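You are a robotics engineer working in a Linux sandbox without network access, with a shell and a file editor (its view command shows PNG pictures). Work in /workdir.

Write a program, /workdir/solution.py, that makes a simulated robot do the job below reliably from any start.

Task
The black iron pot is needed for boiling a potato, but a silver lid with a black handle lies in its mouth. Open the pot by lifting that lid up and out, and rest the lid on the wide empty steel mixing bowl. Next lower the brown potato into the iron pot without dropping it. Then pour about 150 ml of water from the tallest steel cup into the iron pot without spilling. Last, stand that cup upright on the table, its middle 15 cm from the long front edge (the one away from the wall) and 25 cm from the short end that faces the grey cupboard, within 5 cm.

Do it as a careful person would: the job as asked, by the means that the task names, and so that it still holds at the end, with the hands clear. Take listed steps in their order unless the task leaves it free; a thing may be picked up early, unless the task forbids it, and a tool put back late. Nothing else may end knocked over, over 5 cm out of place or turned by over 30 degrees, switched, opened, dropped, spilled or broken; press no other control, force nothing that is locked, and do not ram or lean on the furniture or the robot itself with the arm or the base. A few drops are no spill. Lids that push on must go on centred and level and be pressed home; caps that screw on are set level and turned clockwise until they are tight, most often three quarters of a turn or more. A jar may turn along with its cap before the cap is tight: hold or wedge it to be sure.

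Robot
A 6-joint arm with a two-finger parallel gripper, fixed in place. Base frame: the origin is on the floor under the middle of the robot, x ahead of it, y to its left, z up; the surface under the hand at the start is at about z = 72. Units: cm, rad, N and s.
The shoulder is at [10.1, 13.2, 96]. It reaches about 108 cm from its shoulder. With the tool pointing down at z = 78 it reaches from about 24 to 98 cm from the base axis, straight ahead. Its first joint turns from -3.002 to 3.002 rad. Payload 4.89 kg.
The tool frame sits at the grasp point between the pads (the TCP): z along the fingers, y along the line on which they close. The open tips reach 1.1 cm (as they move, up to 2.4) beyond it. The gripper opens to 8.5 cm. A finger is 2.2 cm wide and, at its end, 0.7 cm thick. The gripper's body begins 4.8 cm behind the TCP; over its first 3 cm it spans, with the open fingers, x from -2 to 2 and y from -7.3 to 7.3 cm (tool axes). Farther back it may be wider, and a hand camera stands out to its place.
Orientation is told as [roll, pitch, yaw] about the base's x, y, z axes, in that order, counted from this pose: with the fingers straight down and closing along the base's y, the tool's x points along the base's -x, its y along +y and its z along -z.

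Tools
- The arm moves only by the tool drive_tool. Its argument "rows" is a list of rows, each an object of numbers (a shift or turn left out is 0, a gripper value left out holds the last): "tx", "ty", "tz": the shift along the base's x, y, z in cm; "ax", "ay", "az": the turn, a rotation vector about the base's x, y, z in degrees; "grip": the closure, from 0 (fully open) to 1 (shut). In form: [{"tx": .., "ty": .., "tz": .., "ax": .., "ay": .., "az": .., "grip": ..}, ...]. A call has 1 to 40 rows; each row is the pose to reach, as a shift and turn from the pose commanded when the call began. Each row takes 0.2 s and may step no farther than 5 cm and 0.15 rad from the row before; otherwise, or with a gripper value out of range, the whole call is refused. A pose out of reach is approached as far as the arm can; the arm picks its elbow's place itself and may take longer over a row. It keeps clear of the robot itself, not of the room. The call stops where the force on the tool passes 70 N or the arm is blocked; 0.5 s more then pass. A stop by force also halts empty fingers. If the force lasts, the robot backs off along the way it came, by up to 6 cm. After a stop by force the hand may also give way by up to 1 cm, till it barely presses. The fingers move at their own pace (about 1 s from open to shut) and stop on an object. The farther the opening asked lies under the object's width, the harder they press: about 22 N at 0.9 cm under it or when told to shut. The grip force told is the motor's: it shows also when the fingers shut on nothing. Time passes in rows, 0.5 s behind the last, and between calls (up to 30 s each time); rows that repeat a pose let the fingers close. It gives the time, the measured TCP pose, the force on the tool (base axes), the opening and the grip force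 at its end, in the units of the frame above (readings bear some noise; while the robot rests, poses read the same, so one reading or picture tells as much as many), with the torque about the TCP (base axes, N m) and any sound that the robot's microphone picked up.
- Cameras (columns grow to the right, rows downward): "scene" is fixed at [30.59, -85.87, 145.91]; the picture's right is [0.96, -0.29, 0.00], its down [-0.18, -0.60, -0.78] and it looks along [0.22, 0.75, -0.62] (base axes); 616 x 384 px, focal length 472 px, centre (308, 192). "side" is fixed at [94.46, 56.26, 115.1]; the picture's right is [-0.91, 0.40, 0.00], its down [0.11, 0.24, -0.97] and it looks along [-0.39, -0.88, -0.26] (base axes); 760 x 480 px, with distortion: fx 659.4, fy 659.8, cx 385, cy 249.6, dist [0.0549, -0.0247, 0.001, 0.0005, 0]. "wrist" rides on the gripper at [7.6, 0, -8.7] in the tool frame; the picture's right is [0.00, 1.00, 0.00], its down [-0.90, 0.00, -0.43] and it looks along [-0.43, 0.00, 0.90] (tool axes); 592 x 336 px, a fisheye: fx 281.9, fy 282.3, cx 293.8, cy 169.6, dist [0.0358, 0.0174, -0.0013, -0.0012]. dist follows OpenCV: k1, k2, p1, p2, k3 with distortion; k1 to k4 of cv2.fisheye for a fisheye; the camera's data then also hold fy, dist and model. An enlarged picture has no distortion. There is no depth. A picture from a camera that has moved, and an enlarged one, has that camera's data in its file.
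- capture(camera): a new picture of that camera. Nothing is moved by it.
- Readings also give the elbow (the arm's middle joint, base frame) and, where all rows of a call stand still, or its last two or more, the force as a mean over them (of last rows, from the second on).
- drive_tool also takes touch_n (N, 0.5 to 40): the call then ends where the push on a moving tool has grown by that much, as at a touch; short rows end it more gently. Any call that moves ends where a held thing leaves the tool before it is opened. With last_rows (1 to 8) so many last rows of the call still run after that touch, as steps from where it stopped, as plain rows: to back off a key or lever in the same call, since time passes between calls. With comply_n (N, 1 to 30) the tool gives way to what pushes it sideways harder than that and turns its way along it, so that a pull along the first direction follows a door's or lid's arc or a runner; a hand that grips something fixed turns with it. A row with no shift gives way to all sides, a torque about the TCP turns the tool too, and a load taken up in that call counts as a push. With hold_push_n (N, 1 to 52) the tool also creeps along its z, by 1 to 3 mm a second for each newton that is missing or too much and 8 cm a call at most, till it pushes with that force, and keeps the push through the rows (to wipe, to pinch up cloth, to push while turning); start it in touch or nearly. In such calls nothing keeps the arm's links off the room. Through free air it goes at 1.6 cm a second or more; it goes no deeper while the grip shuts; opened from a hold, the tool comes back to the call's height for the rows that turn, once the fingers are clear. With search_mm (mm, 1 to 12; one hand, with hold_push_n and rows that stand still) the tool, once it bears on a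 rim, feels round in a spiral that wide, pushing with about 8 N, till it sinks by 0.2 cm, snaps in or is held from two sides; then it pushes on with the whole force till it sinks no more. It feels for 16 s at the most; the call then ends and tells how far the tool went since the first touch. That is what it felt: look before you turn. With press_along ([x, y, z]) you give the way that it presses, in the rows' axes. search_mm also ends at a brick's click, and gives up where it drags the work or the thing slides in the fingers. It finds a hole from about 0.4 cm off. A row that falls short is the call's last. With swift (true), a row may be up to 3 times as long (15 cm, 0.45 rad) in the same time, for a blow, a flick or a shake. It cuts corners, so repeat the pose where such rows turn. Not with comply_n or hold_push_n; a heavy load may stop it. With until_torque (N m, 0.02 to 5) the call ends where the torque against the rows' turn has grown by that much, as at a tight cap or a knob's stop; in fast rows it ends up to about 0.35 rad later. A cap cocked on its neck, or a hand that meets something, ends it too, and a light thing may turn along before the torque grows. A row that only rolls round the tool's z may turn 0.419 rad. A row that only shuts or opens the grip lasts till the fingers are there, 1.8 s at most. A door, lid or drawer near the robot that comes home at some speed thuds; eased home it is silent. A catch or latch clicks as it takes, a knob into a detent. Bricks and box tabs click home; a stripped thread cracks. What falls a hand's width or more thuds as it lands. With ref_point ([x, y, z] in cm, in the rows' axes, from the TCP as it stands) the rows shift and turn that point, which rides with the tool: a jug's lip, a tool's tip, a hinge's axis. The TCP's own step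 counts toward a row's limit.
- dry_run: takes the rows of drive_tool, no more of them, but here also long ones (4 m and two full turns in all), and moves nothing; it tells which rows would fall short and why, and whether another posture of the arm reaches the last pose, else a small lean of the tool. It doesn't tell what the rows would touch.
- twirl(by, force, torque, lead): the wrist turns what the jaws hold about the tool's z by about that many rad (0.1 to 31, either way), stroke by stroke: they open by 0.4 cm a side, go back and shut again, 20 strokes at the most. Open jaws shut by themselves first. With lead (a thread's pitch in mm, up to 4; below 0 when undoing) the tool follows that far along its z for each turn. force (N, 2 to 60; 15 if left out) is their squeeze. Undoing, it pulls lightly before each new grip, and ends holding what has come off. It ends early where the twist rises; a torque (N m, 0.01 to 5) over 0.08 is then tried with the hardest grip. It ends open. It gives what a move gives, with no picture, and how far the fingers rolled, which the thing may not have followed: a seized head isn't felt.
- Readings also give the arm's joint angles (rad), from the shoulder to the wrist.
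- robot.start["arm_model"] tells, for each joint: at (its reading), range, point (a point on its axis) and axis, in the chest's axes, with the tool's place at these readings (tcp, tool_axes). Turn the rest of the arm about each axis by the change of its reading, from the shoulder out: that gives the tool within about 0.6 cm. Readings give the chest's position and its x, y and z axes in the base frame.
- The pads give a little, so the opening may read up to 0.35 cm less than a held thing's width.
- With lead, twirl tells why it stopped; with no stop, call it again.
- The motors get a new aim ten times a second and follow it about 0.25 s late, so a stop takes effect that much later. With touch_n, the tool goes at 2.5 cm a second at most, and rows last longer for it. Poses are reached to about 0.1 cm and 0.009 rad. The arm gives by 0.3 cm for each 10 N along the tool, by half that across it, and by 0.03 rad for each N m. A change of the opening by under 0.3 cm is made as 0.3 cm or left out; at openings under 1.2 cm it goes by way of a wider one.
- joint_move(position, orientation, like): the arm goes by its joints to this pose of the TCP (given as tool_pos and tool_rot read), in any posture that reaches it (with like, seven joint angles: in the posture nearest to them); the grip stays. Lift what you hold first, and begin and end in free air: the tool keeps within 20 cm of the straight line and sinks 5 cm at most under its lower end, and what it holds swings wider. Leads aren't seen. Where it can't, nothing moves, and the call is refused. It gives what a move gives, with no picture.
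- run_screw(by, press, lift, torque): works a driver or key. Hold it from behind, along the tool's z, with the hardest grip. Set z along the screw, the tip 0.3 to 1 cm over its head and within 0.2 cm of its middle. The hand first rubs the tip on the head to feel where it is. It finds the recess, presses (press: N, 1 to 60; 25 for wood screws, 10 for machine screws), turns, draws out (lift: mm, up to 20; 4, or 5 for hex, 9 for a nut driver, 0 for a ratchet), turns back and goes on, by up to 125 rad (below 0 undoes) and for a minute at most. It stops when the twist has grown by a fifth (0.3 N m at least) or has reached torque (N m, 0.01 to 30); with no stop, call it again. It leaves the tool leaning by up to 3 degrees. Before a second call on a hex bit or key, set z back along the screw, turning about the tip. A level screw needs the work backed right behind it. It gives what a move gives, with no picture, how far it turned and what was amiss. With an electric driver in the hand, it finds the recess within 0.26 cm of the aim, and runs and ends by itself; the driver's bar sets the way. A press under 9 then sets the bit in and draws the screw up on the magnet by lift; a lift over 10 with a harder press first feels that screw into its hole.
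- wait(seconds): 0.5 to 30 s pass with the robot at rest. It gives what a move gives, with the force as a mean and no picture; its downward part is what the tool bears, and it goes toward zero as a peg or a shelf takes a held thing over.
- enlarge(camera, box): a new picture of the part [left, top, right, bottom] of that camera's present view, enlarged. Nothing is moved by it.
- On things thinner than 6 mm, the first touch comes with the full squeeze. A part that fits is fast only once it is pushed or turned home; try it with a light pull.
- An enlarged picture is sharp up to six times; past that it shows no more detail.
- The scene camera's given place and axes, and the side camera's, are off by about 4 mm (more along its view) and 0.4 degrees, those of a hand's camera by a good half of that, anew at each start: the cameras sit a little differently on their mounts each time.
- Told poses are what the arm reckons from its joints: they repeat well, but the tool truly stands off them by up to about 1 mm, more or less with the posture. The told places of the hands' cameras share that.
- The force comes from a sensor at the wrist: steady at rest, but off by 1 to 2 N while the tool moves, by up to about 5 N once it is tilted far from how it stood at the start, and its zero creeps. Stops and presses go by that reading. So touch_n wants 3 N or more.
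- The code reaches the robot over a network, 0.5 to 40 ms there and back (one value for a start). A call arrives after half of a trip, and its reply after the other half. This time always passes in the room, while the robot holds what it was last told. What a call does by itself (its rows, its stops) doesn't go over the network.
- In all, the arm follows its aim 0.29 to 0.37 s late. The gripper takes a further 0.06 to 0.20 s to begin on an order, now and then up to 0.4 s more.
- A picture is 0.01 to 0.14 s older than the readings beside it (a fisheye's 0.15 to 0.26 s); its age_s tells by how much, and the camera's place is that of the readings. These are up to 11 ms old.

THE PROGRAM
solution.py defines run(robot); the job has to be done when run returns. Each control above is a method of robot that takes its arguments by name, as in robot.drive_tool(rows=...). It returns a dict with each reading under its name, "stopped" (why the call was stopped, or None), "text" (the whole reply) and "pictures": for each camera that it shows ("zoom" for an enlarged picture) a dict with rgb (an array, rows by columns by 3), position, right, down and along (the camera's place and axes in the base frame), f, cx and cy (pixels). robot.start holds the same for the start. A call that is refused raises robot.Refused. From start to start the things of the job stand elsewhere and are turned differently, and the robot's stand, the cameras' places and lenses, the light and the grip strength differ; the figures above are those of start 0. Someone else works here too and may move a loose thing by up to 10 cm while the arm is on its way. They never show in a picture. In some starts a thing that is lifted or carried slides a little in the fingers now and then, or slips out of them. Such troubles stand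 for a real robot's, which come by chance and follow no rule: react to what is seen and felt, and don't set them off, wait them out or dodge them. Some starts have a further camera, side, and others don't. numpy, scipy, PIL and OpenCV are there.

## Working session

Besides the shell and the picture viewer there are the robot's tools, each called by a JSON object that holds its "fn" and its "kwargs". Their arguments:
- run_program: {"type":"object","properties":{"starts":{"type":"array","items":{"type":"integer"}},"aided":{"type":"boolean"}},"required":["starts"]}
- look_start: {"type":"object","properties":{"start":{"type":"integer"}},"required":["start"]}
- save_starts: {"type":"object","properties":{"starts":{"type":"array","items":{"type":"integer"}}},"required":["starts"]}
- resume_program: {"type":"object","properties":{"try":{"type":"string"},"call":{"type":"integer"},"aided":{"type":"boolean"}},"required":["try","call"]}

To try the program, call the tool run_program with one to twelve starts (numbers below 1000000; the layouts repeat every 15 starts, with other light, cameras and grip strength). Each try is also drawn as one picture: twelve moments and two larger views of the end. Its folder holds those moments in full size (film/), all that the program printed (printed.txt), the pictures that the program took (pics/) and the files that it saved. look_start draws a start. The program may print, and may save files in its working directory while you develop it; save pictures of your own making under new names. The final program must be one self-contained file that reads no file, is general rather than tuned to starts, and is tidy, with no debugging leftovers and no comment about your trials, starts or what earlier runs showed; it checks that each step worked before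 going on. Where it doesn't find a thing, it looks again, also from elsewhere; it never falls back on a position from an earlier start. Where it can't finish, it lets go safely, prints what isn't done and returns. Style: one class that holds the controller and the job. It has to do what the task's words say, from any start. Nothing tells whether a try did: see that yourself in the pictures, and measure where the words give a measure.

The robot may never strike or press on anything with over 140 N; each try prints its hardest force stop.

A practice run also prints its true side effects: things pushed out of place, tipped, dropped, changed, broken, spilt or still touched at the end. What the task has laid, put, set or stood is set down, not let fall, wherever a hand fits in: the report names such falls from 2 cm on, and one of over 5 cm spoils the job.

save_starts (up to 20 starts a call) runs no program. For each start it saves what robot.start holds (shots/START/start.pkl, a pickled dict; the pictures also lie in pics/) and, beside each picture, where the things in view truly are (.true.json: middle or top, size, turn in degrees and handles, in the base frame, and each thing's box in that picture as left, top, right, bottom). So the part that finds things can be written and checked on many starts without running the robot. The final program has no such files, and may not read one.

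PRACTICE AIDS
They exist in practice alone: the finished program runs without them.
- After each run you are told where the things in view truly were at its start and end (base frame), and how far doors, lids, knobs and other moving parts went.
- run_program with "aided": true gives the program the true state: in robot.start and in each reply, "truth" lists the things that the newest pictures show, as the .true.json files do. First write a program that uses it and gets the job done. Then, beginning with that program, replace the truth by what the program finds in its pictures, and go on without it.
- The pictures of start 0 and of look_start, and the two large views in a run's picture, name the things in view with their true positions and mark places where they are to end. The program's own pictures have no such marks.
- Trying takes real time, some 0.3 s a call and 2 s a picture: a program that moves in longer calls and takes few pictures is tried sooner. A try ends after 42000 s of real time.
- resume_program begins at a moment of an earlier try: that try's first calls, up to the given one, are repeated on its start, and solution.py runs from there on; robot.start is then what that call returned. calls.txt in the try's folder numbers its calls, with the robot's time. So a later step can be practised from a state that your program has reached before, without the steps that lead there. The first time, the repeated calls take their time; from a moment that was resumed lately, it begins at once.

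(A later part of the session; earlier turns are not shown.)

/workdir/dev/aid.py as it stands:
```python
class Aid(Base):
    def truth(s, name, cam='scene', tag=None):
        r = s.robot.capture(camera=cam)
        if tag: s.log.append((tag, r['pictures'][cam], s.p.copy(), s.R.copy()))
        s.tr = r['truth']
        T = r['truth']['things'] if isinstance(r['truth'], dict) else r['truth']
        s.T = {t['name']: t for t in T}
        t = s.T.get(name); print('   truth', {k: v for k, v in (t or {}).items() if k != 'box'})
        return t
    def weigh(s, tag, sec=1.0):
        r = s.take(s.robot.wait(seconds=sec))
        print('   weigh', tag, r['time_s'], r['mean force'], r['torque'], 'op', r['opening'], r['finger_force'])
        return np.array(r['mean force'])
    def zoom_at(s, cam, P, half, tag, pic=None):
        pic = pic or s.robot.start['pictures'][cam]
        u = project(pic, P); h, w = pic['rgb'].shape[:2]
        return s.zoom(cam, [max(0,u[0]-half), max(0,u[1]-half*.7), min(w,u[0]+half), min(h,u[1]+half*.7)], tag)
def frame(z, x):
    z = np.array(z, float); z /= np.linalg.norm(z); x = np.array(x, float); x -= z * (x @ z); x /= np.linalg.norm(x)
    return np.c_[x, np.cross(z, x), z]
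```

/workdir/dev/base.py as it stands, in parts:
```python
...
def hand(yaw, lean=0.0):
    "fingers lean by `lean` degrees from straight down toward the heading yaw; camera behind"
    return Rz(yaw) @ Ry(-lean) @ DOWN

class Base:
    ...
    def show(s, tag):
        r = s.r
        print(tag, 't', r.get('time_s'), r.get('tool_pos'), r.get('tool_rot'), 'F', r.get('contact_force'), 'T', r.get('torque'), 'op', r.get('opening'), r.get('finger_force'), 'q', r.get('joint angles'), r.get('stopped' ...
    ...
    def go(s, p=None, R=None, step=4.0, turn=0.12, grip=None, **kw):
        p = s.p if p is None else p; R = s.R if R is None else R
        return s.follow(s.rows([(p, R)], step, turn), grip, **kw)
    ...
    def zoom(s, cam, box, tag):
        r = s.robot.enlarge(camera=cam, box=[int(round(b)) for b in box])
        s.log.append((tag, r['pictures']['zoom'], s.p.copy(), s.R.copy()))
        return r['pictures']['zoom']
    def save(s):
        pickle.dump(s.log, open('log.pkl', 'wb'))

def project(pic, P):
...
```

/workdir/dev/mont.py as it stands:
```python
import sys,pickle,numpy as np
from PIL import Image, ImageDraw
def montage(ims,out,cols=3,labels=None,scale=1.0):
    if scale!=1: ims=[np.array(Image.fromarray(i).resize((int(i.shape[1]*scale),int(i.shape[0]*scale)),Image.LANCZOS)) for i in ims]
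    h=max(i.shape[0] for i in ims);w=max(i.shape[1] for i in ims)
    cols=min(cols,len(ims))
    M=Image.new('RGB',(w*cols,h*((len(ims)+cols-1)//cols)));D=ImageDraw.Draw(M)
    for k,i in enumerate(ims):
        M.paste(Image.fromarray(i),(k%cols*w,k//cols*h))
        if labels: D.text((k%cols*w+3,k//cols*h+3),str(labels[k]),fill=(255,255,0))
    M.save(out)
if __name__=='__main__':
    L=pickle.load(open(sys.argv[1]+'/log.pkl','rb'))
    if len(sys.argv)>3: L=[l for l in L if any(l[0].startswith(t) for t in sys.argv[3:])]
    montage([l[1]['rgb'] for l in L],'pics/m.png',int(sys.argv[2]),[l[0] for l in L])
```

{"fn": "run_program", "kwargs": {"starts": [0,1,3,4], "aided": true}}

```text
start 0: the program ran to its end; ended at 48 s after 35 calls; force stops 0; side effects: none; picture: runs/004_start0/film.png
truly, at the start (base frame, cm): small cooker lid middle [65.8, -11.1, 80.4], turned -90.0 degrees; steel mixing bowl middle [63.4, -29.7, 75.1], turned -2.0 degrees; potato middle [41.7, -38.3, 74.6], turned 91.0 degrees; black iron pot middle [65.8, -6.5, 76.4], turned -90.0 degrees; steel water cup middle [86.0, -31.0, 77.6], turned -90.0 degrees; cooking table top [58.5, 13.4, 72.0], turned -90.0 degrees; soya chunk middle [61.3, 9.1, 72.9], turned -148.0 degrees; open soya chunk packet middle [63.5, 10.4, 73.4]; soya chunk middle [63.9, 9.6, 72.8], turned 108.0 degrees; soya chunk middle [59.7, 9.9, 72.7], turned -88.0 degrees; soya chunk middle [65.7, 9.8, 72.9], turned 11.0 degrees; soya chunk middle [61.9, 11.8, 72.8], turned -171.0 degrees; soya chunk middle [63.9, 11.7, 72.7], turned 52.0 degrees; blue jar lid middle [64.8, 26.1, 83.8], turned -90.0 degrees; soya chunk middle [68.8, 10.5, 73.0], turned -77.0 degrees; soya chunk middle [67.1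, 11.5, 72.8], turned -47.0 degrees
truly, at the end (base frame, cm): small cooker lid middle [60.4, -33.9, 80.4], turned -125.0 degrees; steel mixing bowl middle [63.4, -29.7, 75.1], turned -2.0 degrees; potato middle [41.7, -38.3, 74.6], turned 91.0 degrees; black iron pot middle [65.8, -6.5, 76.4], turned -90.0 degrees; steel water cup middle [86.0, -31.0, 77.6], turned -90.0 degrees; steel teaspoon middle [62.8, -49.4, 72.2], turned -165.0 degrees; scrubbing brush middle [61.0, -56.0, 73.7], turned -10.0 degrees; gas lighter middle [75.0, -38.7, 72.9], turned -90.0 degrees; lighter plunger middle [75.0, -50.8, 72.9], slid to -0.0 (shut 0.0, open 1.2); small oil cup middle [87.0, -42.0, 75.1], turned -90.0 degrees; steel rice cup middle [86.0, -53.0, 74.6], turned -90.0 degrees; bowl of soapy water middle [86.0, -18.0, 74.3], turned -90.0 degrees
truly, parts that move: lighter plunger slides from 0 (shut) to 12 (open) mm: -0 at the start, -0 to -0 on the way, -0 at the end
-0.689, 0.504, 0.0, 1.421, 1.485, 1.087, 0.77] None
   weigh lift 19.0 [0.03, -1.76, -3.01] [-0.17, -0.02, 0.04] op 2.79 22.2
   truth {'name': 'small cooker lid', 'centre': [65.8, -11.2, 92.8], 'size': [28.3, 17.6, 4.4], 'yaw': -90.0, 'tilt': 31, 'foot_top_z': [83.5, 102.0]}
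flat t 21.3 [65.74, -17.37, 92.89] [0.005, 1.084, -1.567] F [-1.4, -3.3, -1.5] T [-0.42, -0.18, -0.13] op 2.79 21.2 q [-0.766, 0.717, 0.0, 1.271, 1.072, 0.878, 0.454] None
   weigh flat 22.8 [-1.4, -3.21, -1.53] [-0.42, -0.17, -0.11] op 2.79 21.6
   truth {'name': 'small cooker lid', 'centre': [65.8, -10.4, 92.6], 'size': [28.3, 17.6, 4.4], 'yaw': -90.0, 'tilt': 6, 'foot_top_z': [88.9, 96.4]}
   weigh flat 33.3 [-1.39, -3.19, -1.53] [-0.38, -0.19, -0.15] op 2.79 21.5
   truth {'name': 'small cooker lid', 'centre': [65.8, -10.4, 92.6], 'size': [28.3, 17.6, 4.4], 'yaw': -90.0, 'tilt': 6, 'foot_top_z': [88.9, 96.4]}
over t 36.2 [56.45, -39.56, 90.05] [-0.012, 1.087, -2.19] F [0.0, -2.9, -2.7] T [-0.21, 0.15, 0.22] op 2.79 21.7 q [-1.178, 0.688, 0.0, 1.431, 1.319, 0.731, 0.634] None
   weigh over 37.7 [0.1, -2.79, -3.06] [-0.22, 0.13, 0.22] op 2.79 22.3
   truth {'name': 'small cooker lid', 'centre': [60.5, -33.8, 89.8], 'size': [28.3, 17.6, 4.4], 'yaw': -125.0, 'tilt': 6, 'foot_top_z': [86.2, 93.5]}
down t 43.8 [56.47, -39.61, 80.16] [0.003, 1.079, -2.178] F [-0.8, -4.1, -0.1] T [0.18, -0.09, 0.19] op 2.79 22.3 q [-1.176, 0.824, 0.0, 1.48, 1.518, 0.731, 0.637] stopped in row 28: the force on the tool changed by as much as was asked; the commanded pose now lies on the row's line, as far along as the tool got
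[ 56.48293368 -39.57859448  80.06336588]
   weigh down 45.3 [-1.19, -3.64, 0.43] [0.11, -0.1, 0.25] op 2.79 21.1
   truth {'name': 'small cooker lid', 'centre': [60.4, -33.9, 80.4], 'size': [28.3, 17.6, 4.4], 'yaw': -125.0, 'tilt': 0, 'foot_top_z': [78.2, 82.7]}
open t 46.6 [56.47, -39.55, 80.18] [0.003, 1.079, -2.176] F [-0.8, -3.0, 0.3] T [0.08, -0.14, 0.17] op 5.16 0.1 q [-1.176, 0.822, 0.0, 1.482, 1.518, 0.731, 0.637] None
   truth {'name': 'small cooker lid', 'centre': [60.4, -33.9, 80.4], 'size': [28.3, 17.6, 4.4], 'yaw': -125.0, 'tilt': 0, 'foot_top_z': [78.2, 82.6]}
back t 48.0 [56.47, -39.51, 88.2] [0.004, 1.084, -2.18] F [-0.5, -3.5, -0.9] T [0.25, -0.21, 0.21] op 5.16 0.0 q [-1.178, 0.707, 0.0, 1.45, 1.367, 0.728, 0.635] None
   truth {'name': 'small cooker lid', 'centre': [60.4, -33.9, 80.4], 'size': [28.3, 17.6, 4.4], 'yaw': -125.0, 'tilt': 0, 'foot_top_z': [78.2, 82.6]}

start 1: the program ran to its end; ended at 48 s after 35 calls; force stops 0; side effects: none; picture: runs/004_start1/film.png
truly, at the start (base frame, cm): small cooker lid middle [65.8, -11.1, 80.4], turned -90.0 degrees; steel mixing bowl middle [58.5, -33.1, 75.1], turned 166.0 degrees; potato middle [40.7, -13.4, 74.6], turned -167.0 degrees; black iron pot middle [65.8, -6.5, 76.4], turned -90.0 degrees; steel water cup middle [86.0, -31.0, 77.6], turned -90.0 degrees; cooking table top [58.5, 13.4, 72.0], turned -90.0 degrees; blue jar lid middle [64.8, 26.1, 83.8], turned -90.0 degrees; power key middle [74.4, 30.3, 89.8], slid to -0.0 (shut 0.0, open 0.2); open soya chunk packet middle [63.5, 10.4, 73.4]; soya chunk middle [61.3, 9.0, 72.9], turned -148.0 degrees; soya chunk middle [63.9, 9.6, 72.8], turned 108.0 degrees; soya chunk middle [61.9, 11.8, 72.8], turned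 -171.0 degrees; soya chunk middle [65.7, 9.8, 72.9], turned 11.0 degrees; soya chunk middle [63.9, 11.7, 72.7], turned 52.0 degrees; soya chunk middle [67.1, 11.5, 72.8], turned -47.0 degrees; plus key middle [75.3, 34.3, 90.0], slid to -0.0 (shut 0.0, open 0.2)
truly, at the end (base frame, cm): small cooker lid middle [55.5, -37.5, 80.4], turned -125.0 degrees; steel mixing bowl middle [58.5, -33.1, 75.1], turned 166.0 degrees; potato middle [40.7, -13.4, 74.6], turned -167.0 degrees; black iron pot middle [65.8, -6.5, 76.4], turned -90.0 degrees; steel water cup middle [86.0, -31.0, 77.6], turned -90.0 degrees; steel teaspoon middle [62.8, -49.4, 72.2], turned -165.0 degrees; scrubbing brush middle [61.0, -56.0, 73.7], turned -10.0 degrees; gas lighter middle [75.0, -38.8, 72.9], turned -90.0 degrees; lighter plunger middle [75.0, -50.8, 72.9], slid to -0.0 (shut 0.0, open 1.2); small oil cup middle [87.0, -42.0, 75.1], turned -90.0 degrees; steel rice cup middle [86.0, -53.0, 74.6], turned -90.0 degrees
truly, parts that move: power key slides from 0 (shut) to 2 (open) mm: -0 at the start, -0 to -0 on the way, -0 at the end; plus key slides from 0 (shut) to 2 (open) mm: -0 at the start, -0 to -0 on the way, -0 at the end; lighter plunger slides from 0 (shut) to 12 (open) mm: -0 at the start, -0 to -0 on the way, -0 at the end
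2] op 2.79 22.0 q [-0.707, 0.522, 0.0, 1.384, 1.45, 1.093, 0.759] None
   weigh lift 18.7 [0.86, -0.59, -3.41] [-0.23, 0.03, 0.11] op 2.79 22.1
   truth {'name': 'small cooker lid', 'centre': [66.0, -11.3, 93.0], 'size': [28.3, 17.6, 4.4], 'yaw': -90.0, 'tilt': 28, 'foot_top_z': [84.4, 101.6]}
flat t 20.9 [65.82, -18.79, 93.33] [0.007, 1.084, -1.565] F [1.5, -0.3, -3.9] T [-0.22, -0.02, 0.27] op 2.79 21.8 q [-0.778, 0.735, 0.0, 1.227, 1.037, 0.888, 0.44] None
   weigh flat 22.4 [1.54, -0.36, -3.52] [-0.21, 0.0, 0.28] op 2.79 21.7
   truth {'name': 'small cooker lid', 'centre': [65.9, -10.5, 93.5], 'size': [28.3, 17.6, 4.4], 'yaw': -90.0, 'tilt': 3, 'foot_top_z': [90.5, 96.5]}
   weigh flat 33.0 [1.59, -0.28, -3.47] [-0.27, -0.01, 0.27] op 2.79 22.2
   truth {'name': 'small cooker lid', 'centre': [65.9, -10.5, 93.5], 'size': [28.3, 17.6, 4.4], 'yaw': -90.0, 'tilt': 3, 'foot_top_z': [90.5, 96.5]}
over t 36.1 [50.66, -44.19, 89.73] [-0.01, 1.084, -2.185] F [1.7, 0.4, -4.3] T [-0.17, 0.09, 0.19] op 2.79 21.9 q [-1.279, 0.717, 0.0, 1.367, 1.218, 0.81, 0.534] None
   weigh over 37.6 [1.32, 0.14, -4.02] [-0.2, 0.14, 0.21] op 2.79 21.5
   truth {'name': 'small cooker lid', 'centre': [55.4, -37.4, 89.9], 'size': [28.3, 17.6, 4.4], 'yaw': -125.0, 'tilt': 3, 'foot_top_z': [87.0, 92.9]}
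down t 43.6 [50.78, -44.18, 79.9] [0.007, 1.087, -2.178] F [1.2, 0.4, -0.7] T [0.05, -0.02, 0.08] op 2.79 22.0 q [-1.281, 0.85, 0.0, 1.422, 1.405, 0.801, 0.531] stopped in row 27: the force on the tool changed by as much as was asked; the commanded pose now lies on the row's line, as far along as the tool got
[ 50.73964357 -44.18293757  79.78168294]
   weigh down 45.1 [0.92, 0.65, -0.57] [0.11, 0.01, 0.12] op 2.79 21.8
   truth {'name': 'small cooker lid', 'centre': [55.5, -37.5, 80.5], 'size': [28.3, 17.6, 4.4], 'yaw': -125.0, 'tilt': 0, 'foot_top_z': [78.2, 82.7]}
open t 46.3 [50.78, -44.16, 79.91] [0.006, 1.085, -2.18] F [0.8, 0.8, -0.9] T [0.1, -0.16, 0.07] op 5.16 0.0 q [-1.281, 0.85, 0.0, 1.422, 1.407, 0.801, 0.532] None
   truth {'name': 'small cooker lid', 'centre': [55.5, -37.5, 80.4], 'size': [28.3, 17.6, 4.4], 'yaw': -125.0, 'tilt': 0, 'foot_top_z': [78.2, 82.6]}
back t 47.8 [50.79, -44.14, 87.88] [0.007, 1.084, -2.178] F [1.1, 0.2, -1.0] T [0.15, -0.15, 0.15] op 5.16 0.1 q [-1.279, 0.737, 0.0, 1.391, 1.265, 0.801, 0.534] None
   truth {'name': 'small cooker lid', 'centre': [55.5, -37.5, 80.4], 'size': [28.3, 17.6, 4.4], 'yaw': -125.0, 'tilt': 0, 'foot_top_z': [78.2, 82.6]}

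start 3: the program ran to its end; ended at 48 s after 35 calls; force stops 0; side effects: none; picture: runs/004_start3/film.png
truly, at the start (base frame, cm): small cooker lid middle [65.8, -11.1, 80.4], turned -90.0 degrees; steel mixing bowl middle [54.9, -34.1, 75.1], turned 157.0 degrees; potato middle [35.4, -2.0, 74.6], turned -41.0 degrees; black iron pot middle [65.8, -6.5, 76.4], turned -90.0 degrees; steel water cup middle [86.0, -31.0, 77.6], turned -90.0 degrees; cooking table top [58.5, 13.4, 72.0], turned -90.0 degrees
truly, at the end (base frame, cm): small cooker lid middle [52.0, -38.3, 80.4], turned -125.0 degrees; steel mixing bowl middle [54.9, -34.1, 75.1], turned 157.0 degrees; potato middle [35.4, -2.0, 74.6], turned -41.0 degrees; black iron pot middle [65.8, -6.5, 76.4], turned -90.0 degrees; steel water cup middle [86.0, -31.0, 77.6], turned -90.0 degrees; cooking table top [58.5, 13.4, 72.0], turned -90.0 degrees; steel teaspoon middle [62.8, -49.4, 72.2], turned -165.0 degrees; scrubbing brush middle [61.0, -56.0, 73.7], turned -10.0 degrees; gas lighter middle [75.0, -38.7, 72.9], turned -90.0 degrees; lighter plunger middle [75.0, -50.8, 72.9], slid to -0.0 (shut 0.0, open 1.2); small oil cup middle [87.0, -42.0, 75.1], turned -90.0 degrees; steel rice cup middle [86.0, -53.0, 74.6], turned -90.0 degrees
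truly, parts that move: lighter plunger slides from 0 (shut) to 12 (open) mm: -0 at the start, -0 to -0 on the way, -0 at the end
81 42.8 q [-0.663, 0.476, 0.0, 1.456, 1.569, 1.147, 0.833] None
   weigh lift 18.6 [-0.22, 0.52, -5.98] [-0.17, -0.08, -0.04] op 2.81 42.8
   truth {'name': 'small cooker lid', 'centre': [65.8, -10.7, 92.9], 'size': [28.3, 17.6, 4.4], 'yaw': -90.0, 'tilt': 25, 'foot_top_z': [84.9, 100.9]}
flat t 20.9 [65.79, -17.22, 92.97] [-0.007, 0.995, -1.574] F [0.2, 0.2, -6.1] T [-0.06, -0.06, 0.02] op 2.81 42.3 q [-0.75, 0.675, 0.0, 1.307, 1.171, 0.915, 0.529] None
   weigh flat 22.4 [0.07, 0.13, -5.96] [-0.05, -0.07, 0.02] op 2.81 42.7
   truth {'name': 'small cooker lid', 'centre': [65.7, -10.3, 93.1], 'size': [28.3, 17.6, 4.4], 'yaw': -90.0, 'tilt': 0, 'foot_top_z': [90.8, 95.4]}
   weigh flat 33.0 [0.04, 0.1, -5.91] [-0.06, -0.07, 0.01] op 2.81 42.6
   truth {'name': 'small cooker lid', 'centre': [65.7, -10.3, 93.1], 'size': [28.3, 17.6, 4.4], 'yaw': -90.0, 'tilt': 0, 'foot_top_z': [90.7, 95.4]}
over t 36.2 [47.99, -43.94, 90.21] [0.0, 1.0, -2.175] F [1.4, 1.4, -4.2] T [-0.32, 0.19, -0.01] op 2.81 42.5 q [-1.306, 0.644, 0.0, 1.449, 1.307, 0.873, 0.571] None
   weigh over 37.7 [1.32, 1.51, -4.54] [-0.3, 0.14, -0.02] op 2.81 42.8
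   truth {'name': 'small cooker lid', 'centre': [51.9, -38.2, 90.3], 'size': [28.3, 17.6, 4.4], 'yaw': -125.0, 'tilt': 0, 'foot_top_z': [88.1, 92.5]}
down t 43.8 [48.04, -43.95, 80.31] [-0.002, 1.002, -2.185] F [1.0, 1.7, -2.2] T [-0.2, 0.02, -0.11] op 2.81 42.8 q [-1.307, 0.778, 0.0, 1.51, 1.504, 0.866, 0.576] stopped in row 28: the force on the tool changed by as much as was asked; the commanded pose now lies on the row's line, as far along as the tool got
[ 48.01340919 -43.93507094  80.15356684]
   weigh down 45.4 [0.76, 1.22, -2.52] [-0.08, 0.1, -0.09] op 2.81 42.8
   truth {'name': 'small cooker lid', 'centre': [52.0, -38.3, 80.5], 'size': [28.3, 17.6, 4.4], 'yaw': -125.0, 'tilt': 0, 'foot_top_z': [78.2, 82.7]}
open t 46.6 [48.03, -43.98, 80.37] [0.013, 0.993, -2.175] F [1.0, 1.8, -1.0] T [-0.07, -0.05, -0.06] op 5.12 0.0 q [-1.306, 0.773, 0.0, 1.518, 1.52, 0.867, 0.579] None
   truth {'name': 'small cooker lid', 'centre': [52.0, -38.3, 80.4], 'size': [28.3, 17.6, 4.4], 'yaw': -125.0, 'tilt': 0, 'foot_top_z': [78.2, 82.6]}
back t 48.0 [48.01, -43.95, 88.39] [0.012, 0.989, -2.175] F [0.9, 1.3, -1.7] T [0.05, -0.11, -0.07] op 5.12 0.2 q [-1.306, 0.658, 0.0, 1.48, 1.368, 0.867, 0.581] None
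   truth {'name': 'small cooker lid', 'centre': [52.0, -38.3, 80.4], 'size': [28.3, 17.6, 4.4], 'yaw': -125.0, 'tilt': 0, 'foot_top_z': [78.2, 82.6]}

start 4: the program ran to its end; ended at 49 s after 35 calls; force stops 0; side effects: none; picture: runs/004_start4/film.png
truly, at the start (base frame, cm): small cooker lid middle [65.8, -11.1, 80.4], turned -90.0 degrees; steel mixing bowl middle [57.3, -31.7, 75.1], turned 177.0 degrees; potato middle [26.4, -26.8, 74.6], turned 77.0 degrees; black iron pot middle [65.8, -6.5, 76.4], turned -90.0 degrees; steel water cup middle [86.0, -31.0, 77.6], turned -90.0 degrees; cooking table top [58.5, 13.4, 72.0], turned -90.0 degrees; steel teaspoon middle [62.8, -49.4, 72.2], turned -165.0 degrees
truly, at the end (base frame, cm): small cooker lid middle [54.1, -36.1, 80.4], turned -125.0 degrees; steel mixing bowl middle [57.3, -31.7, 75.1], turned 177.0 degrees; potato middle [26.4, -26.8, 74.6], turned 77.0 degrees; black iron pot middle [65.8, -6.5, 76.4], turned -90.0 degrees; steel water cup middle [86.0, -31.0, 77.6], turned -90.0 degrees; cooking table top [58.5, 13.4, 72.0], turned -90.0 degrees; steel teaspoon middle [62.8, -49.4, 72.2], turned -165.0 degrees; scrubbing brush middle [61.0, -56.0, 73.7], turned -10.0 degrees; gas lighter middle [75.0, -38.8, 72.9], turned -90.0 degrees; lighter plunger middle [75.0, -50.8, 72.9], slid to -0.0 (shut 0.0, open 1.2); small oil cup middle [87.0, -42.0, 75.1], turned -90.0 degrees; steel rice cup middle [86.0, -53.0, 74.6], turned -90.0 degrees
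truly, parts that move: lighter plunger slides from 0 (shut) to 12 (open) mm: -0 at the start, -0 to -0 on the way, -0 at the end
[-0.717, 0.546, 0.0, 1.351, 1.375, 1.059, 0.71] None
   weigh lift 19.4 [-0.38, -0.29, -3.53] [-0.29, -0.04, -0.02] op 2.79 21.8
   truth {'name': 'small cooker lid', 'centre': [65.8, -11.2, 93.3], 'size': [28.3, 17.6, 4.4], 'yaw': -90.0, 'tilt': 26, 'foot_top_z': [85.0, 101.5]}
flat t 21.9 [65.79, -18.77, 93.57] [0.007, 1.154, -1.569] F [-0.6, -0.3, -3.0] T [-0.38, 0.01, -0.07] op 2.79 21.7 q [-0.787, 0.766, 0.0, 1.19, 0.946, 0.866, 0.384] None
   weigh flat 23.4 [-0.67, -0.21, -3.69] [-0.31, 0.01, -0.06] op 2.79 21.9
   truth {'name': 'small cooker lid', 'centre': [65.9, -10.6, 93.8], 'size': [28.3, 17.6, 4.4], 'yaw': -90.0, 'tilt': 1, 'foot_top_z': [91.3, 96.4]}
   weigh flat 34.1 [-0.69, -0.25, -3.69] [-0.34, 0.0, -0.08] op 2.79 21.6
   truth {'name': 'small cooker lid', 'centre': [65.9, -10.6, 93.8], 'size': [28.3, 17.6, 4.4], 'yaw': -90.0, 'tilt': 1, 'foot_top_z': [91.3, 96.4]}
over t 37.2 [49.49, -42.89, 89.91] [-0.014, 1.147, -2.192] F [-2.3, -0.5, -6.7] T [0.09, -0.01, -0.14] op 2.79 21.7 q [-1.299, 0.709, 0.0, 1.403, 1.157, 0.794, 0.466] None
   weigh over 38.7 [-2.19, -0.4, -6.84] [0.11, -0.03, -0.13] op 2.79 22.1
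   truth {'name': 'small cooker lid', 'centre': [54.2, -36.1, 90.1], 'size': [28.3, 17.6, 4.4], 'yaw': -125.0, 'tilt': 2, 'foot_top_z': [87.5, 92.8]}
down t 44.8 [49.44, -42.86, 80.03] [0.0, 1.173, -2.178] F [-2.4, -0.9, -5.5] T [0.43, -0.27, -0.14] op 2.79 21.3 q [-1.304, 0.862, 0.0, 1.431, 1.302, 0.784, 0.435] stopped in row 27: the force on the tool changed by as much as was asked; the commanded pose now lies on the row's line, as far along as the tool got
[ 49.50150877 -42.83739971  79.98808397]
   weigh down 46.3 [-2.2, -0.8, -4.57] [0.59, -0.31, -0.06] op 2.79 22.3
   truth {'name': 'small cooker lid', 'centre': [54.1, -36.2, 80.5], 'size': [28.3, 17.6, 4.4], 'yaw': -125.0, 'tilt': 0, 'foot_top_z': [78.2, 82.7]}
open t 47.6 [49.47, -42.79, 80.02] [0.01, 1.152, -2.17] F [-1.9, -0.6, -3.1] T [0.36, -0.21, -0.1] op 5.17 0.0 q [-1.3, 0.848, 0.0, 1.449, 1.337, 0.789, 0.454] None
   truth {'name': 'small cooker lid', 'centre': [54.1, -36.1, 80.4], 'size': [28.3, 17.6, 4.4], 'yaw': -125.0, 'tilt': 0, 'foot_top_z': [78.2, 82.6]}
back t 49.0 [49.47, -42.76, 88.05] [0.01, 1.15, -2.17] F [-1.9, -1.3, -3.9] T [0.5, -0.28, -0.07] op 5.17 0.0 q [-1.3, 0.731, 0.0, 1.421, 1.194, 0.791, 0.456] None
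   truth {'name': 'small cooker lid', 'centre': [54.1, -36.1, 80.4], 'size': [28.3, 17.6, 4.4], 'yaw': -125.0, 'tilt': 0, 'foot_top_z': [78.2, 82.6]}
```

```bash
cd /workdir; cat > dev/mm.py <<'E'
import sys,pickle,numpy as np
sys.path.insert(0,'dev')
from mont import montage
from PIL import Image
# usage: mm.py cols width run[:tag,tag] ...
cols=int(sys.argv[1]);W=int(sys.argv[2]);ims=[];lab=[]
for a in sys.argv[3:]:
    run,_,tags=a.partition(':')
    for l in pickle.load(open('runs/'+run+'/log.pkl','rb')):
        if not tags or any(l[0].startswith(t) for t in tags.split(',')):
            i=Image.fromarray(l[1]['rgb']);s=min(W/i.width,W*.66/i.height) if W>0 else -W/max(i.size);ims.append(np.array(i.resize((int(i.width*s),int(i.height*s)),Image.LANCZOS)));lab.append(run[-7:]+' '+l[0])
montage(ims,'pics/m.png',cols,lab)
E
python3 dev/mm.py 4 450 004_start1:above,closed,flat,down 004_start4:above,closed,flat,down; grep -h -A1 -E "^(at|closed)" runs/004_start*/printed.txt | cut -c1-200
```

```text
at t 10.3 [65.83, -17.32, 82.95] [0.002, 0.642, -1.572] F [-0.2, -1.9, 2.0] T [0.02, -0.09, -0.02] op 5.13 0.1 q [-0.689, 0.651, 0.0, 1.555, 1.765, 1.087, 0.775] None
[ 65.8        -17.32317346  82.93047878]
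--
closed t 13.5 [65.86, -17.26, 82.93] [-0.002, 0.644, -1.573] F [0.2, -0.7, 1.9] T [0.13, -0.06, -0.04] op 2.79 21.6 q [-0.688, 0.653, 0.0, 1.55, 1.758, 1.089, 0.773] None
   weigh closed 15.0 [0.17, -0.56, 2.23] [0.27, 0.0, 0.06] op 2.79 21.9
--
at t 10.3 [65.74, -18.78, 83.32] [0.002, 0.641, -1.567] F [1.0, -0.4, 0.1] T [0.07, 0.05, 0.14] op 5.12 0.1 q [-0.705, 0.658, 0.0, 1.525, 1.733, 1.098, 0.752] None
[ 65.8        -18.77470002  83.296534  ]
--
closed t 13.2 [65.75, -18.76, 83.34] [0.002, 0.641, -1.567] F [0.6, -0.2, 0.8] T [0.14, 0.05, 0.2] op 2.79 21.5 q [-0.705, 0.658, 0.0, 1.525, 1.733, 1.098, 0.752] None
   weigh closed 14.7 [0.68, -0.12, 0.43] [0.04, 0.01, 0.05] op 2.79 21.5
--
at t 10.1 [65.78, -17.28, 82.97] [-0.007, 0.562, -1.572] F [-0.3, 0.3, -1.9] T [0.08, -0.09, -0.01] op 5.12 0.0 q [-0.667, 0.627, 0.0, 1.58, 1.829, 1.143, 0.819] None
[ 65.8        -17.23689855  82.98977389]
--
closed t 13.1 [65.81, -17.46, 83.24] [-0.002, 0.558, -1.576] F [-0.9, -2.5, 4.1] T [0.05, -0.03, 0.01] op 2.81 42.4 q [-0.67, 0.621, 0.0, 1.583, 1.834, 1.143, 0.824] None
   weigh closed 14.6 [-0.87, -2.77, 4.07] [0.1, -0.1, -0.07] op 2.81 43.3
--
at t 10.4 [65.78, -18.72, 83.44] [0.002, 0.714, -1.565] F [-0.3, -0.7, 0.0] T [0.05, -0.02, 0.0] op 5.12 0.0 q [-0.719, 0.682, 0.0, 1.492, 1.656, 1.058, 0.709] None
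[ 65.8        -18.74772795  83.51169506]
--
closed t 13.4 [65.78, -18.71, 83.47] [-0.002, 0.714, -1.569] F [-0.7, -0.5, 0.3] T [-0.11, 0.0, 0.01] op 2.79 22.3 q [-0.719, 0.684, 0.0, 1.489, 1.651, 1.058, 0.709] None
   weigh closed 14.9 [-0.28, -0.44, -0.03] [0.0, -0.06, -0.04] op 2.79 21.9
```

View /workdir/pics/m.png

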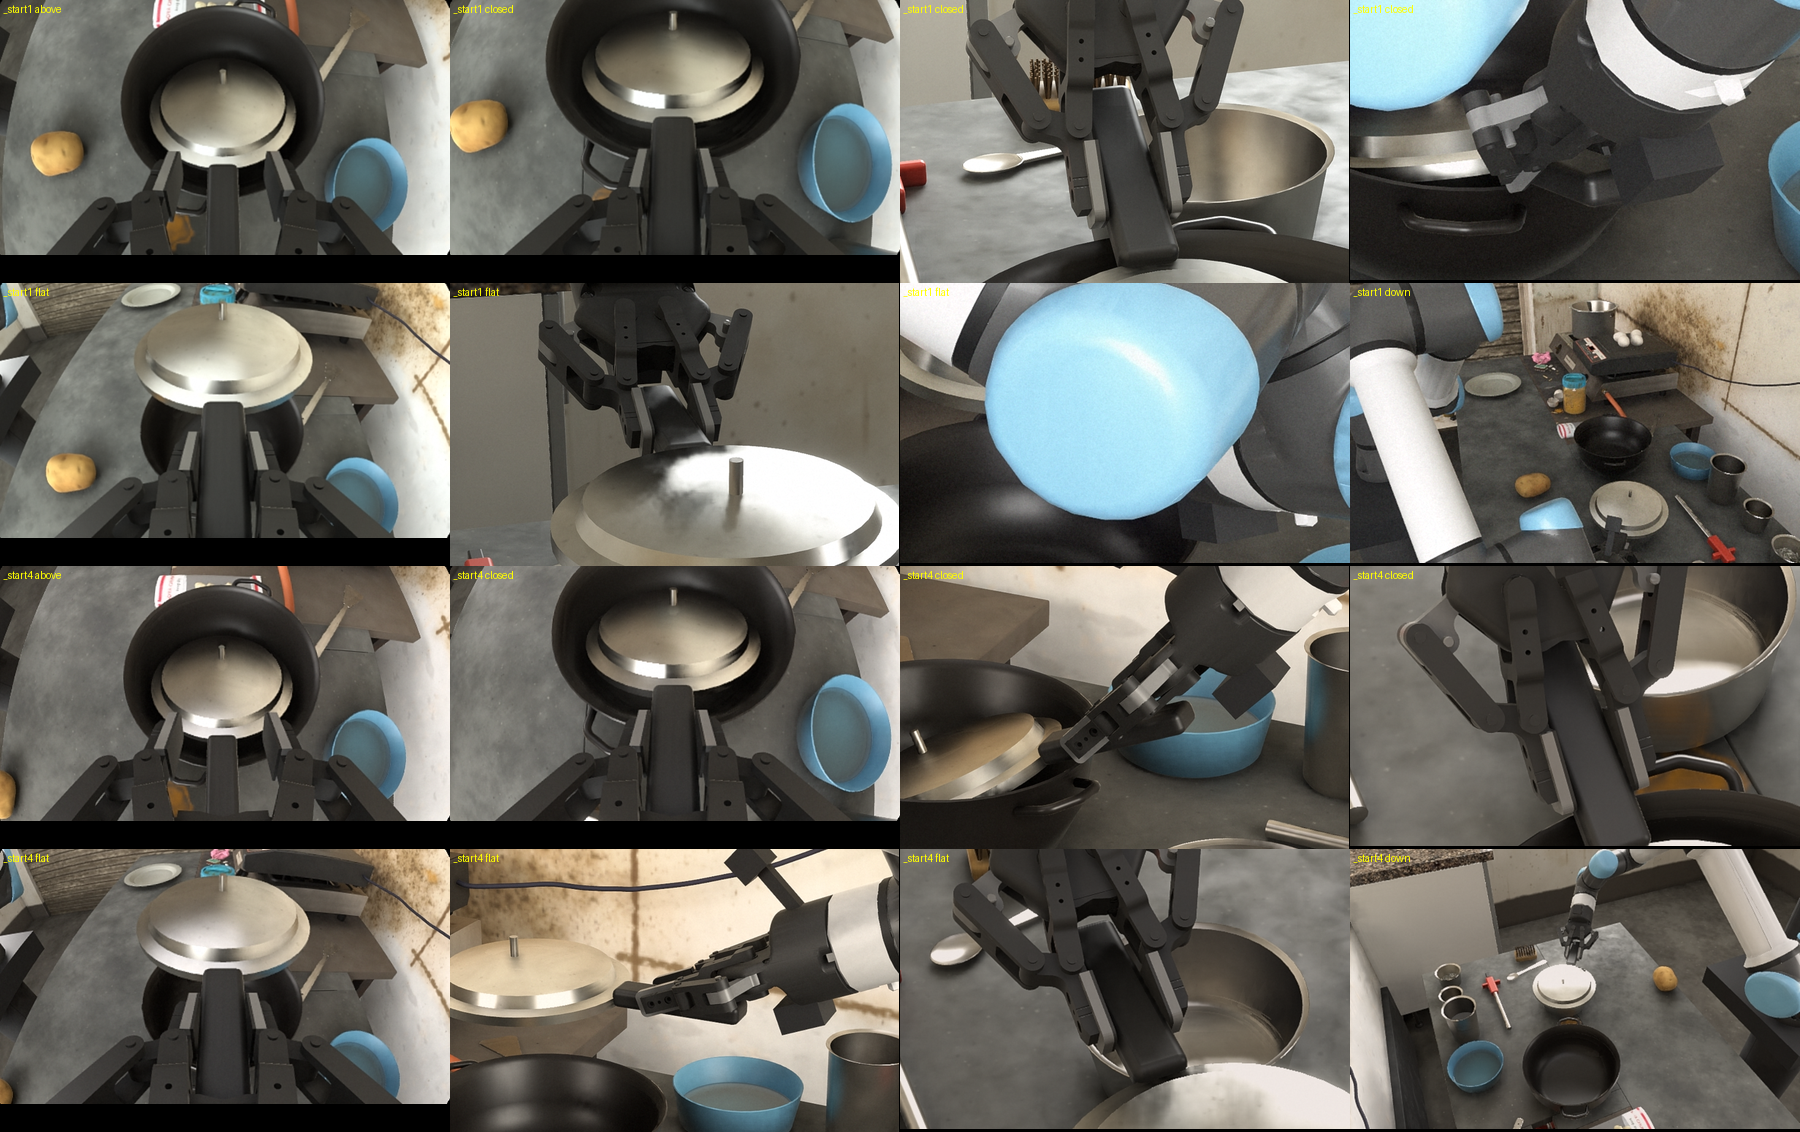

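```bash
cd /workdir; cat > dev/ex4.py <<'E'
def run(robot):
    b = Aid(robot)
    S = robot.start['pictures']['side']
    p = np.array([66., -10, 100]); d = p + [0,0,6] - S['position']; d /= np.linalg.norm(d)
    yaw = np.degrees(np.arctan2(d[1], d[0])); print(yaw)
    for k, (y, g) in enumerate([(yaw, 0), (yaw, 0.14), (yaw, 0.68), (yaw + 90, 0.14)]):
        b.go(p, hand(y), grip=g); b.weigh('x'); b.show('g')
        u = project(S, p + [0,0,6]); b.zoom('side', [u[0]-120, u[1]-90, u[0]+120, u[1]+90], 'g%d' % k)
    b.save()
E
cat dev/base.py dev/aid.py dev/ex4.py > solution.py
```

```text
(no output)
```

{"fn": "run_program", "kwargs": {"starts": [0], "aided": true}}

```text
start 0: the program ran to its end; ended at 17 s after 12 calls; force stops 0; side effects: none; picture: runs/005_start0/film.png
truly, at the start (base frame, cm): small cooker lid middle [65.8, -11.1, 80.4], turned -90.0 degrees; steel mixing bowl middle [63.4, -29.7, 75.1], turned -2.0 degrees; potato middle [41.7, -38.3, 74.6], turned 91.0 degrees; black iron pot middle [65.8, -6.5, 76.4], turned -90.0 degrees; steel water cup middle [86.0, -31.0, 77.6], turned -90.0 degrees; cooking table top [58.5, 13.4, 72.0], turned -90.0 degrees; soya chunk middle [61.3, 9.1, 72.9], turned -148.0 degrees; open soya chunk packet middle [63.5, 10.4, 73.4]; soya chunk middle [63.9, 9.6, 72.8], turned 108.0 degrees; soya chunk middle [59.7, 9.9, 72.7], turned -88.0 degrees; soya chunk middle [65.7, 9.8, 72.9], turned 11.0 degrees; soya chunk middle [61.9, 11.8, 72.8], turned -171.0 degrees; soya chunk middle [63.9, 11.7, 72.7], turned 52.0 degrees; blue jar lid middle [64.8, 26.1, 83.8], turned -90.0 degrees; soya chunk middle [68.8, 10.5, 73.0], turned -77.0 degrees; soya chunk middle [67.1, 11.5,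 72.8], turned -47.0 degrees
truly, at the end (base frame, cm): small cooker lid middle [65.8, -11.1, 80.4], turned -90.0 degrees; steel mixing bowl middle [63.4, -29.7, 75.1], turned -2.0 degrees; potato middle [41.7, -38.3, 74.6], turned 91.0 degrees; black iron pot middle [65.8, -6.5, 76.4], turned -90.0 degrees; steel water cup middle [86.0, -31.0, 77.6], turned -90.0 degrees; cooking table top [58.5, 13.4, 72.0], turned -90.0 degrees; soya chunk middle [61.3, 9.1, 72.9], turned -148.0 degrees; soya chunk middle [65.7, 9.8, 72.9], turned 11.0 degrees; soya chunk middle [63.9, 9.6, 72.8], turned 108.0 degrees; open soya chunk packet middle [63.5, 10.4, 73.4]; soya chunk middle [68.8, 10.5, 73.0], turned -77.0 degrees; bowl of soapy water middle [86.0, -18.0, 74.3], turned -90.0 degrees; soya chunk middle [59.7, 9.9, 72.7], turned -88.0 degrees; soya chunk middle [67.1, 11.5, 72.8], turned -47.0 degrees; soya chunk middle [63.9, 11.7, 72.7], turned 52.0 degrees; soya chunk middle [61.9, 11.8, 72.8], turned -171.0 degrees
-113.24449389600784
   weigh x 5.6 [-0.63, 0.53, 0.15] [-0.09, -0.09, 0.0] op 8.52 0.0
g t 5.6 [66.01, -10.05, 99.99] [0.002, 0.0, -1.978] F [-0.6, 0.6, 0.3] T [-0.09, -0.09, 0.0] op 8.52 0.0 q [-0.387, 0.291, 0.0, 1.606, 1.899, 1.571, 1.59] None
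   weigh x 8.6 [-0.63, 0.11, 0.16] [-0.05, -0.11, 0.01] op 7.32 0.0
g t 8.6 [66.08, -9.94, 100.0] [0.002, 0.0, -1.978] F [-0.7, 0.3, 0.2] T [-0.05, -0.11, 0.01] op 7.32 0.0 q [-0.386, 0.291, 0.0, 1.606, 1.899, 1.571, 1.592] None
   weigh x 11.6 [-0.18, 0.95, 0.38] [-0.13, 0.01, 0.01] op 2.73 0.1
g t 11.6 [65.93, -9.98, 100.0] [-0.003, -0.002, -1.978] F [0.1, 1.0, 0.2] T [-0.13, 0.01, 0.01] op 2.73 0.1 q [-0.387, 0.291, 0.0, 1.602, 1.89, 1.573, 1.59] None
   weigh x 16.6 [-0.09, 0.47, -0.11] [-0.06, 0.0, 0.0] op 7.32 0.0
g t 16.6 [65.94, -10.0, 100.02] [-0.002, -0.002, -0.407] F [0.1, 0.5, -0.4] T [-0.06, 0.0, 0.0] op 7.32 0.0 q [-0.387, 0.29, 0.0, 1.607, 1.897, 1.573, 0.019] None
```

```bash
cd /workdir; cat > dev/meas2.py <<'E'
exec(open('dev/base.py').read())
from PIL import Image
L=pickle.load(open('runs/005_start0/log.pkl','rb'))
out=[]
for k,(tag,pic,p,R) in enumerate(L):
    if k==0: continue
    ex=R[:,1] if k<3 else R[:,0]; s=30
    U,V=np.meshgrid(np.arange(20*s)/s-10,np.arange(20*s)/s-16)
    P=p+U[...,None]*ex+V[...,None]*R[:,2]
    uv=project(pic,P).astype(np.float32)
    im=cv2.remap(pic['rgb'],uv[...,0],uv[...,1],cv2.INTER_CUBIC)
    im=(255*(im/255.)**0.5).astype(np.uint8)
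    for i in range(21):
        for j in range(21): cv2.circle(im,(i*s,j*s),2 if (i==10 or j==16) else 1,(255,0,0),-1)
    out.append(im)
Image.fromarray(np.hstack(out)).save('pics/m.png')
E
python3 dev/meas2.py
```

```text
(no output)
```

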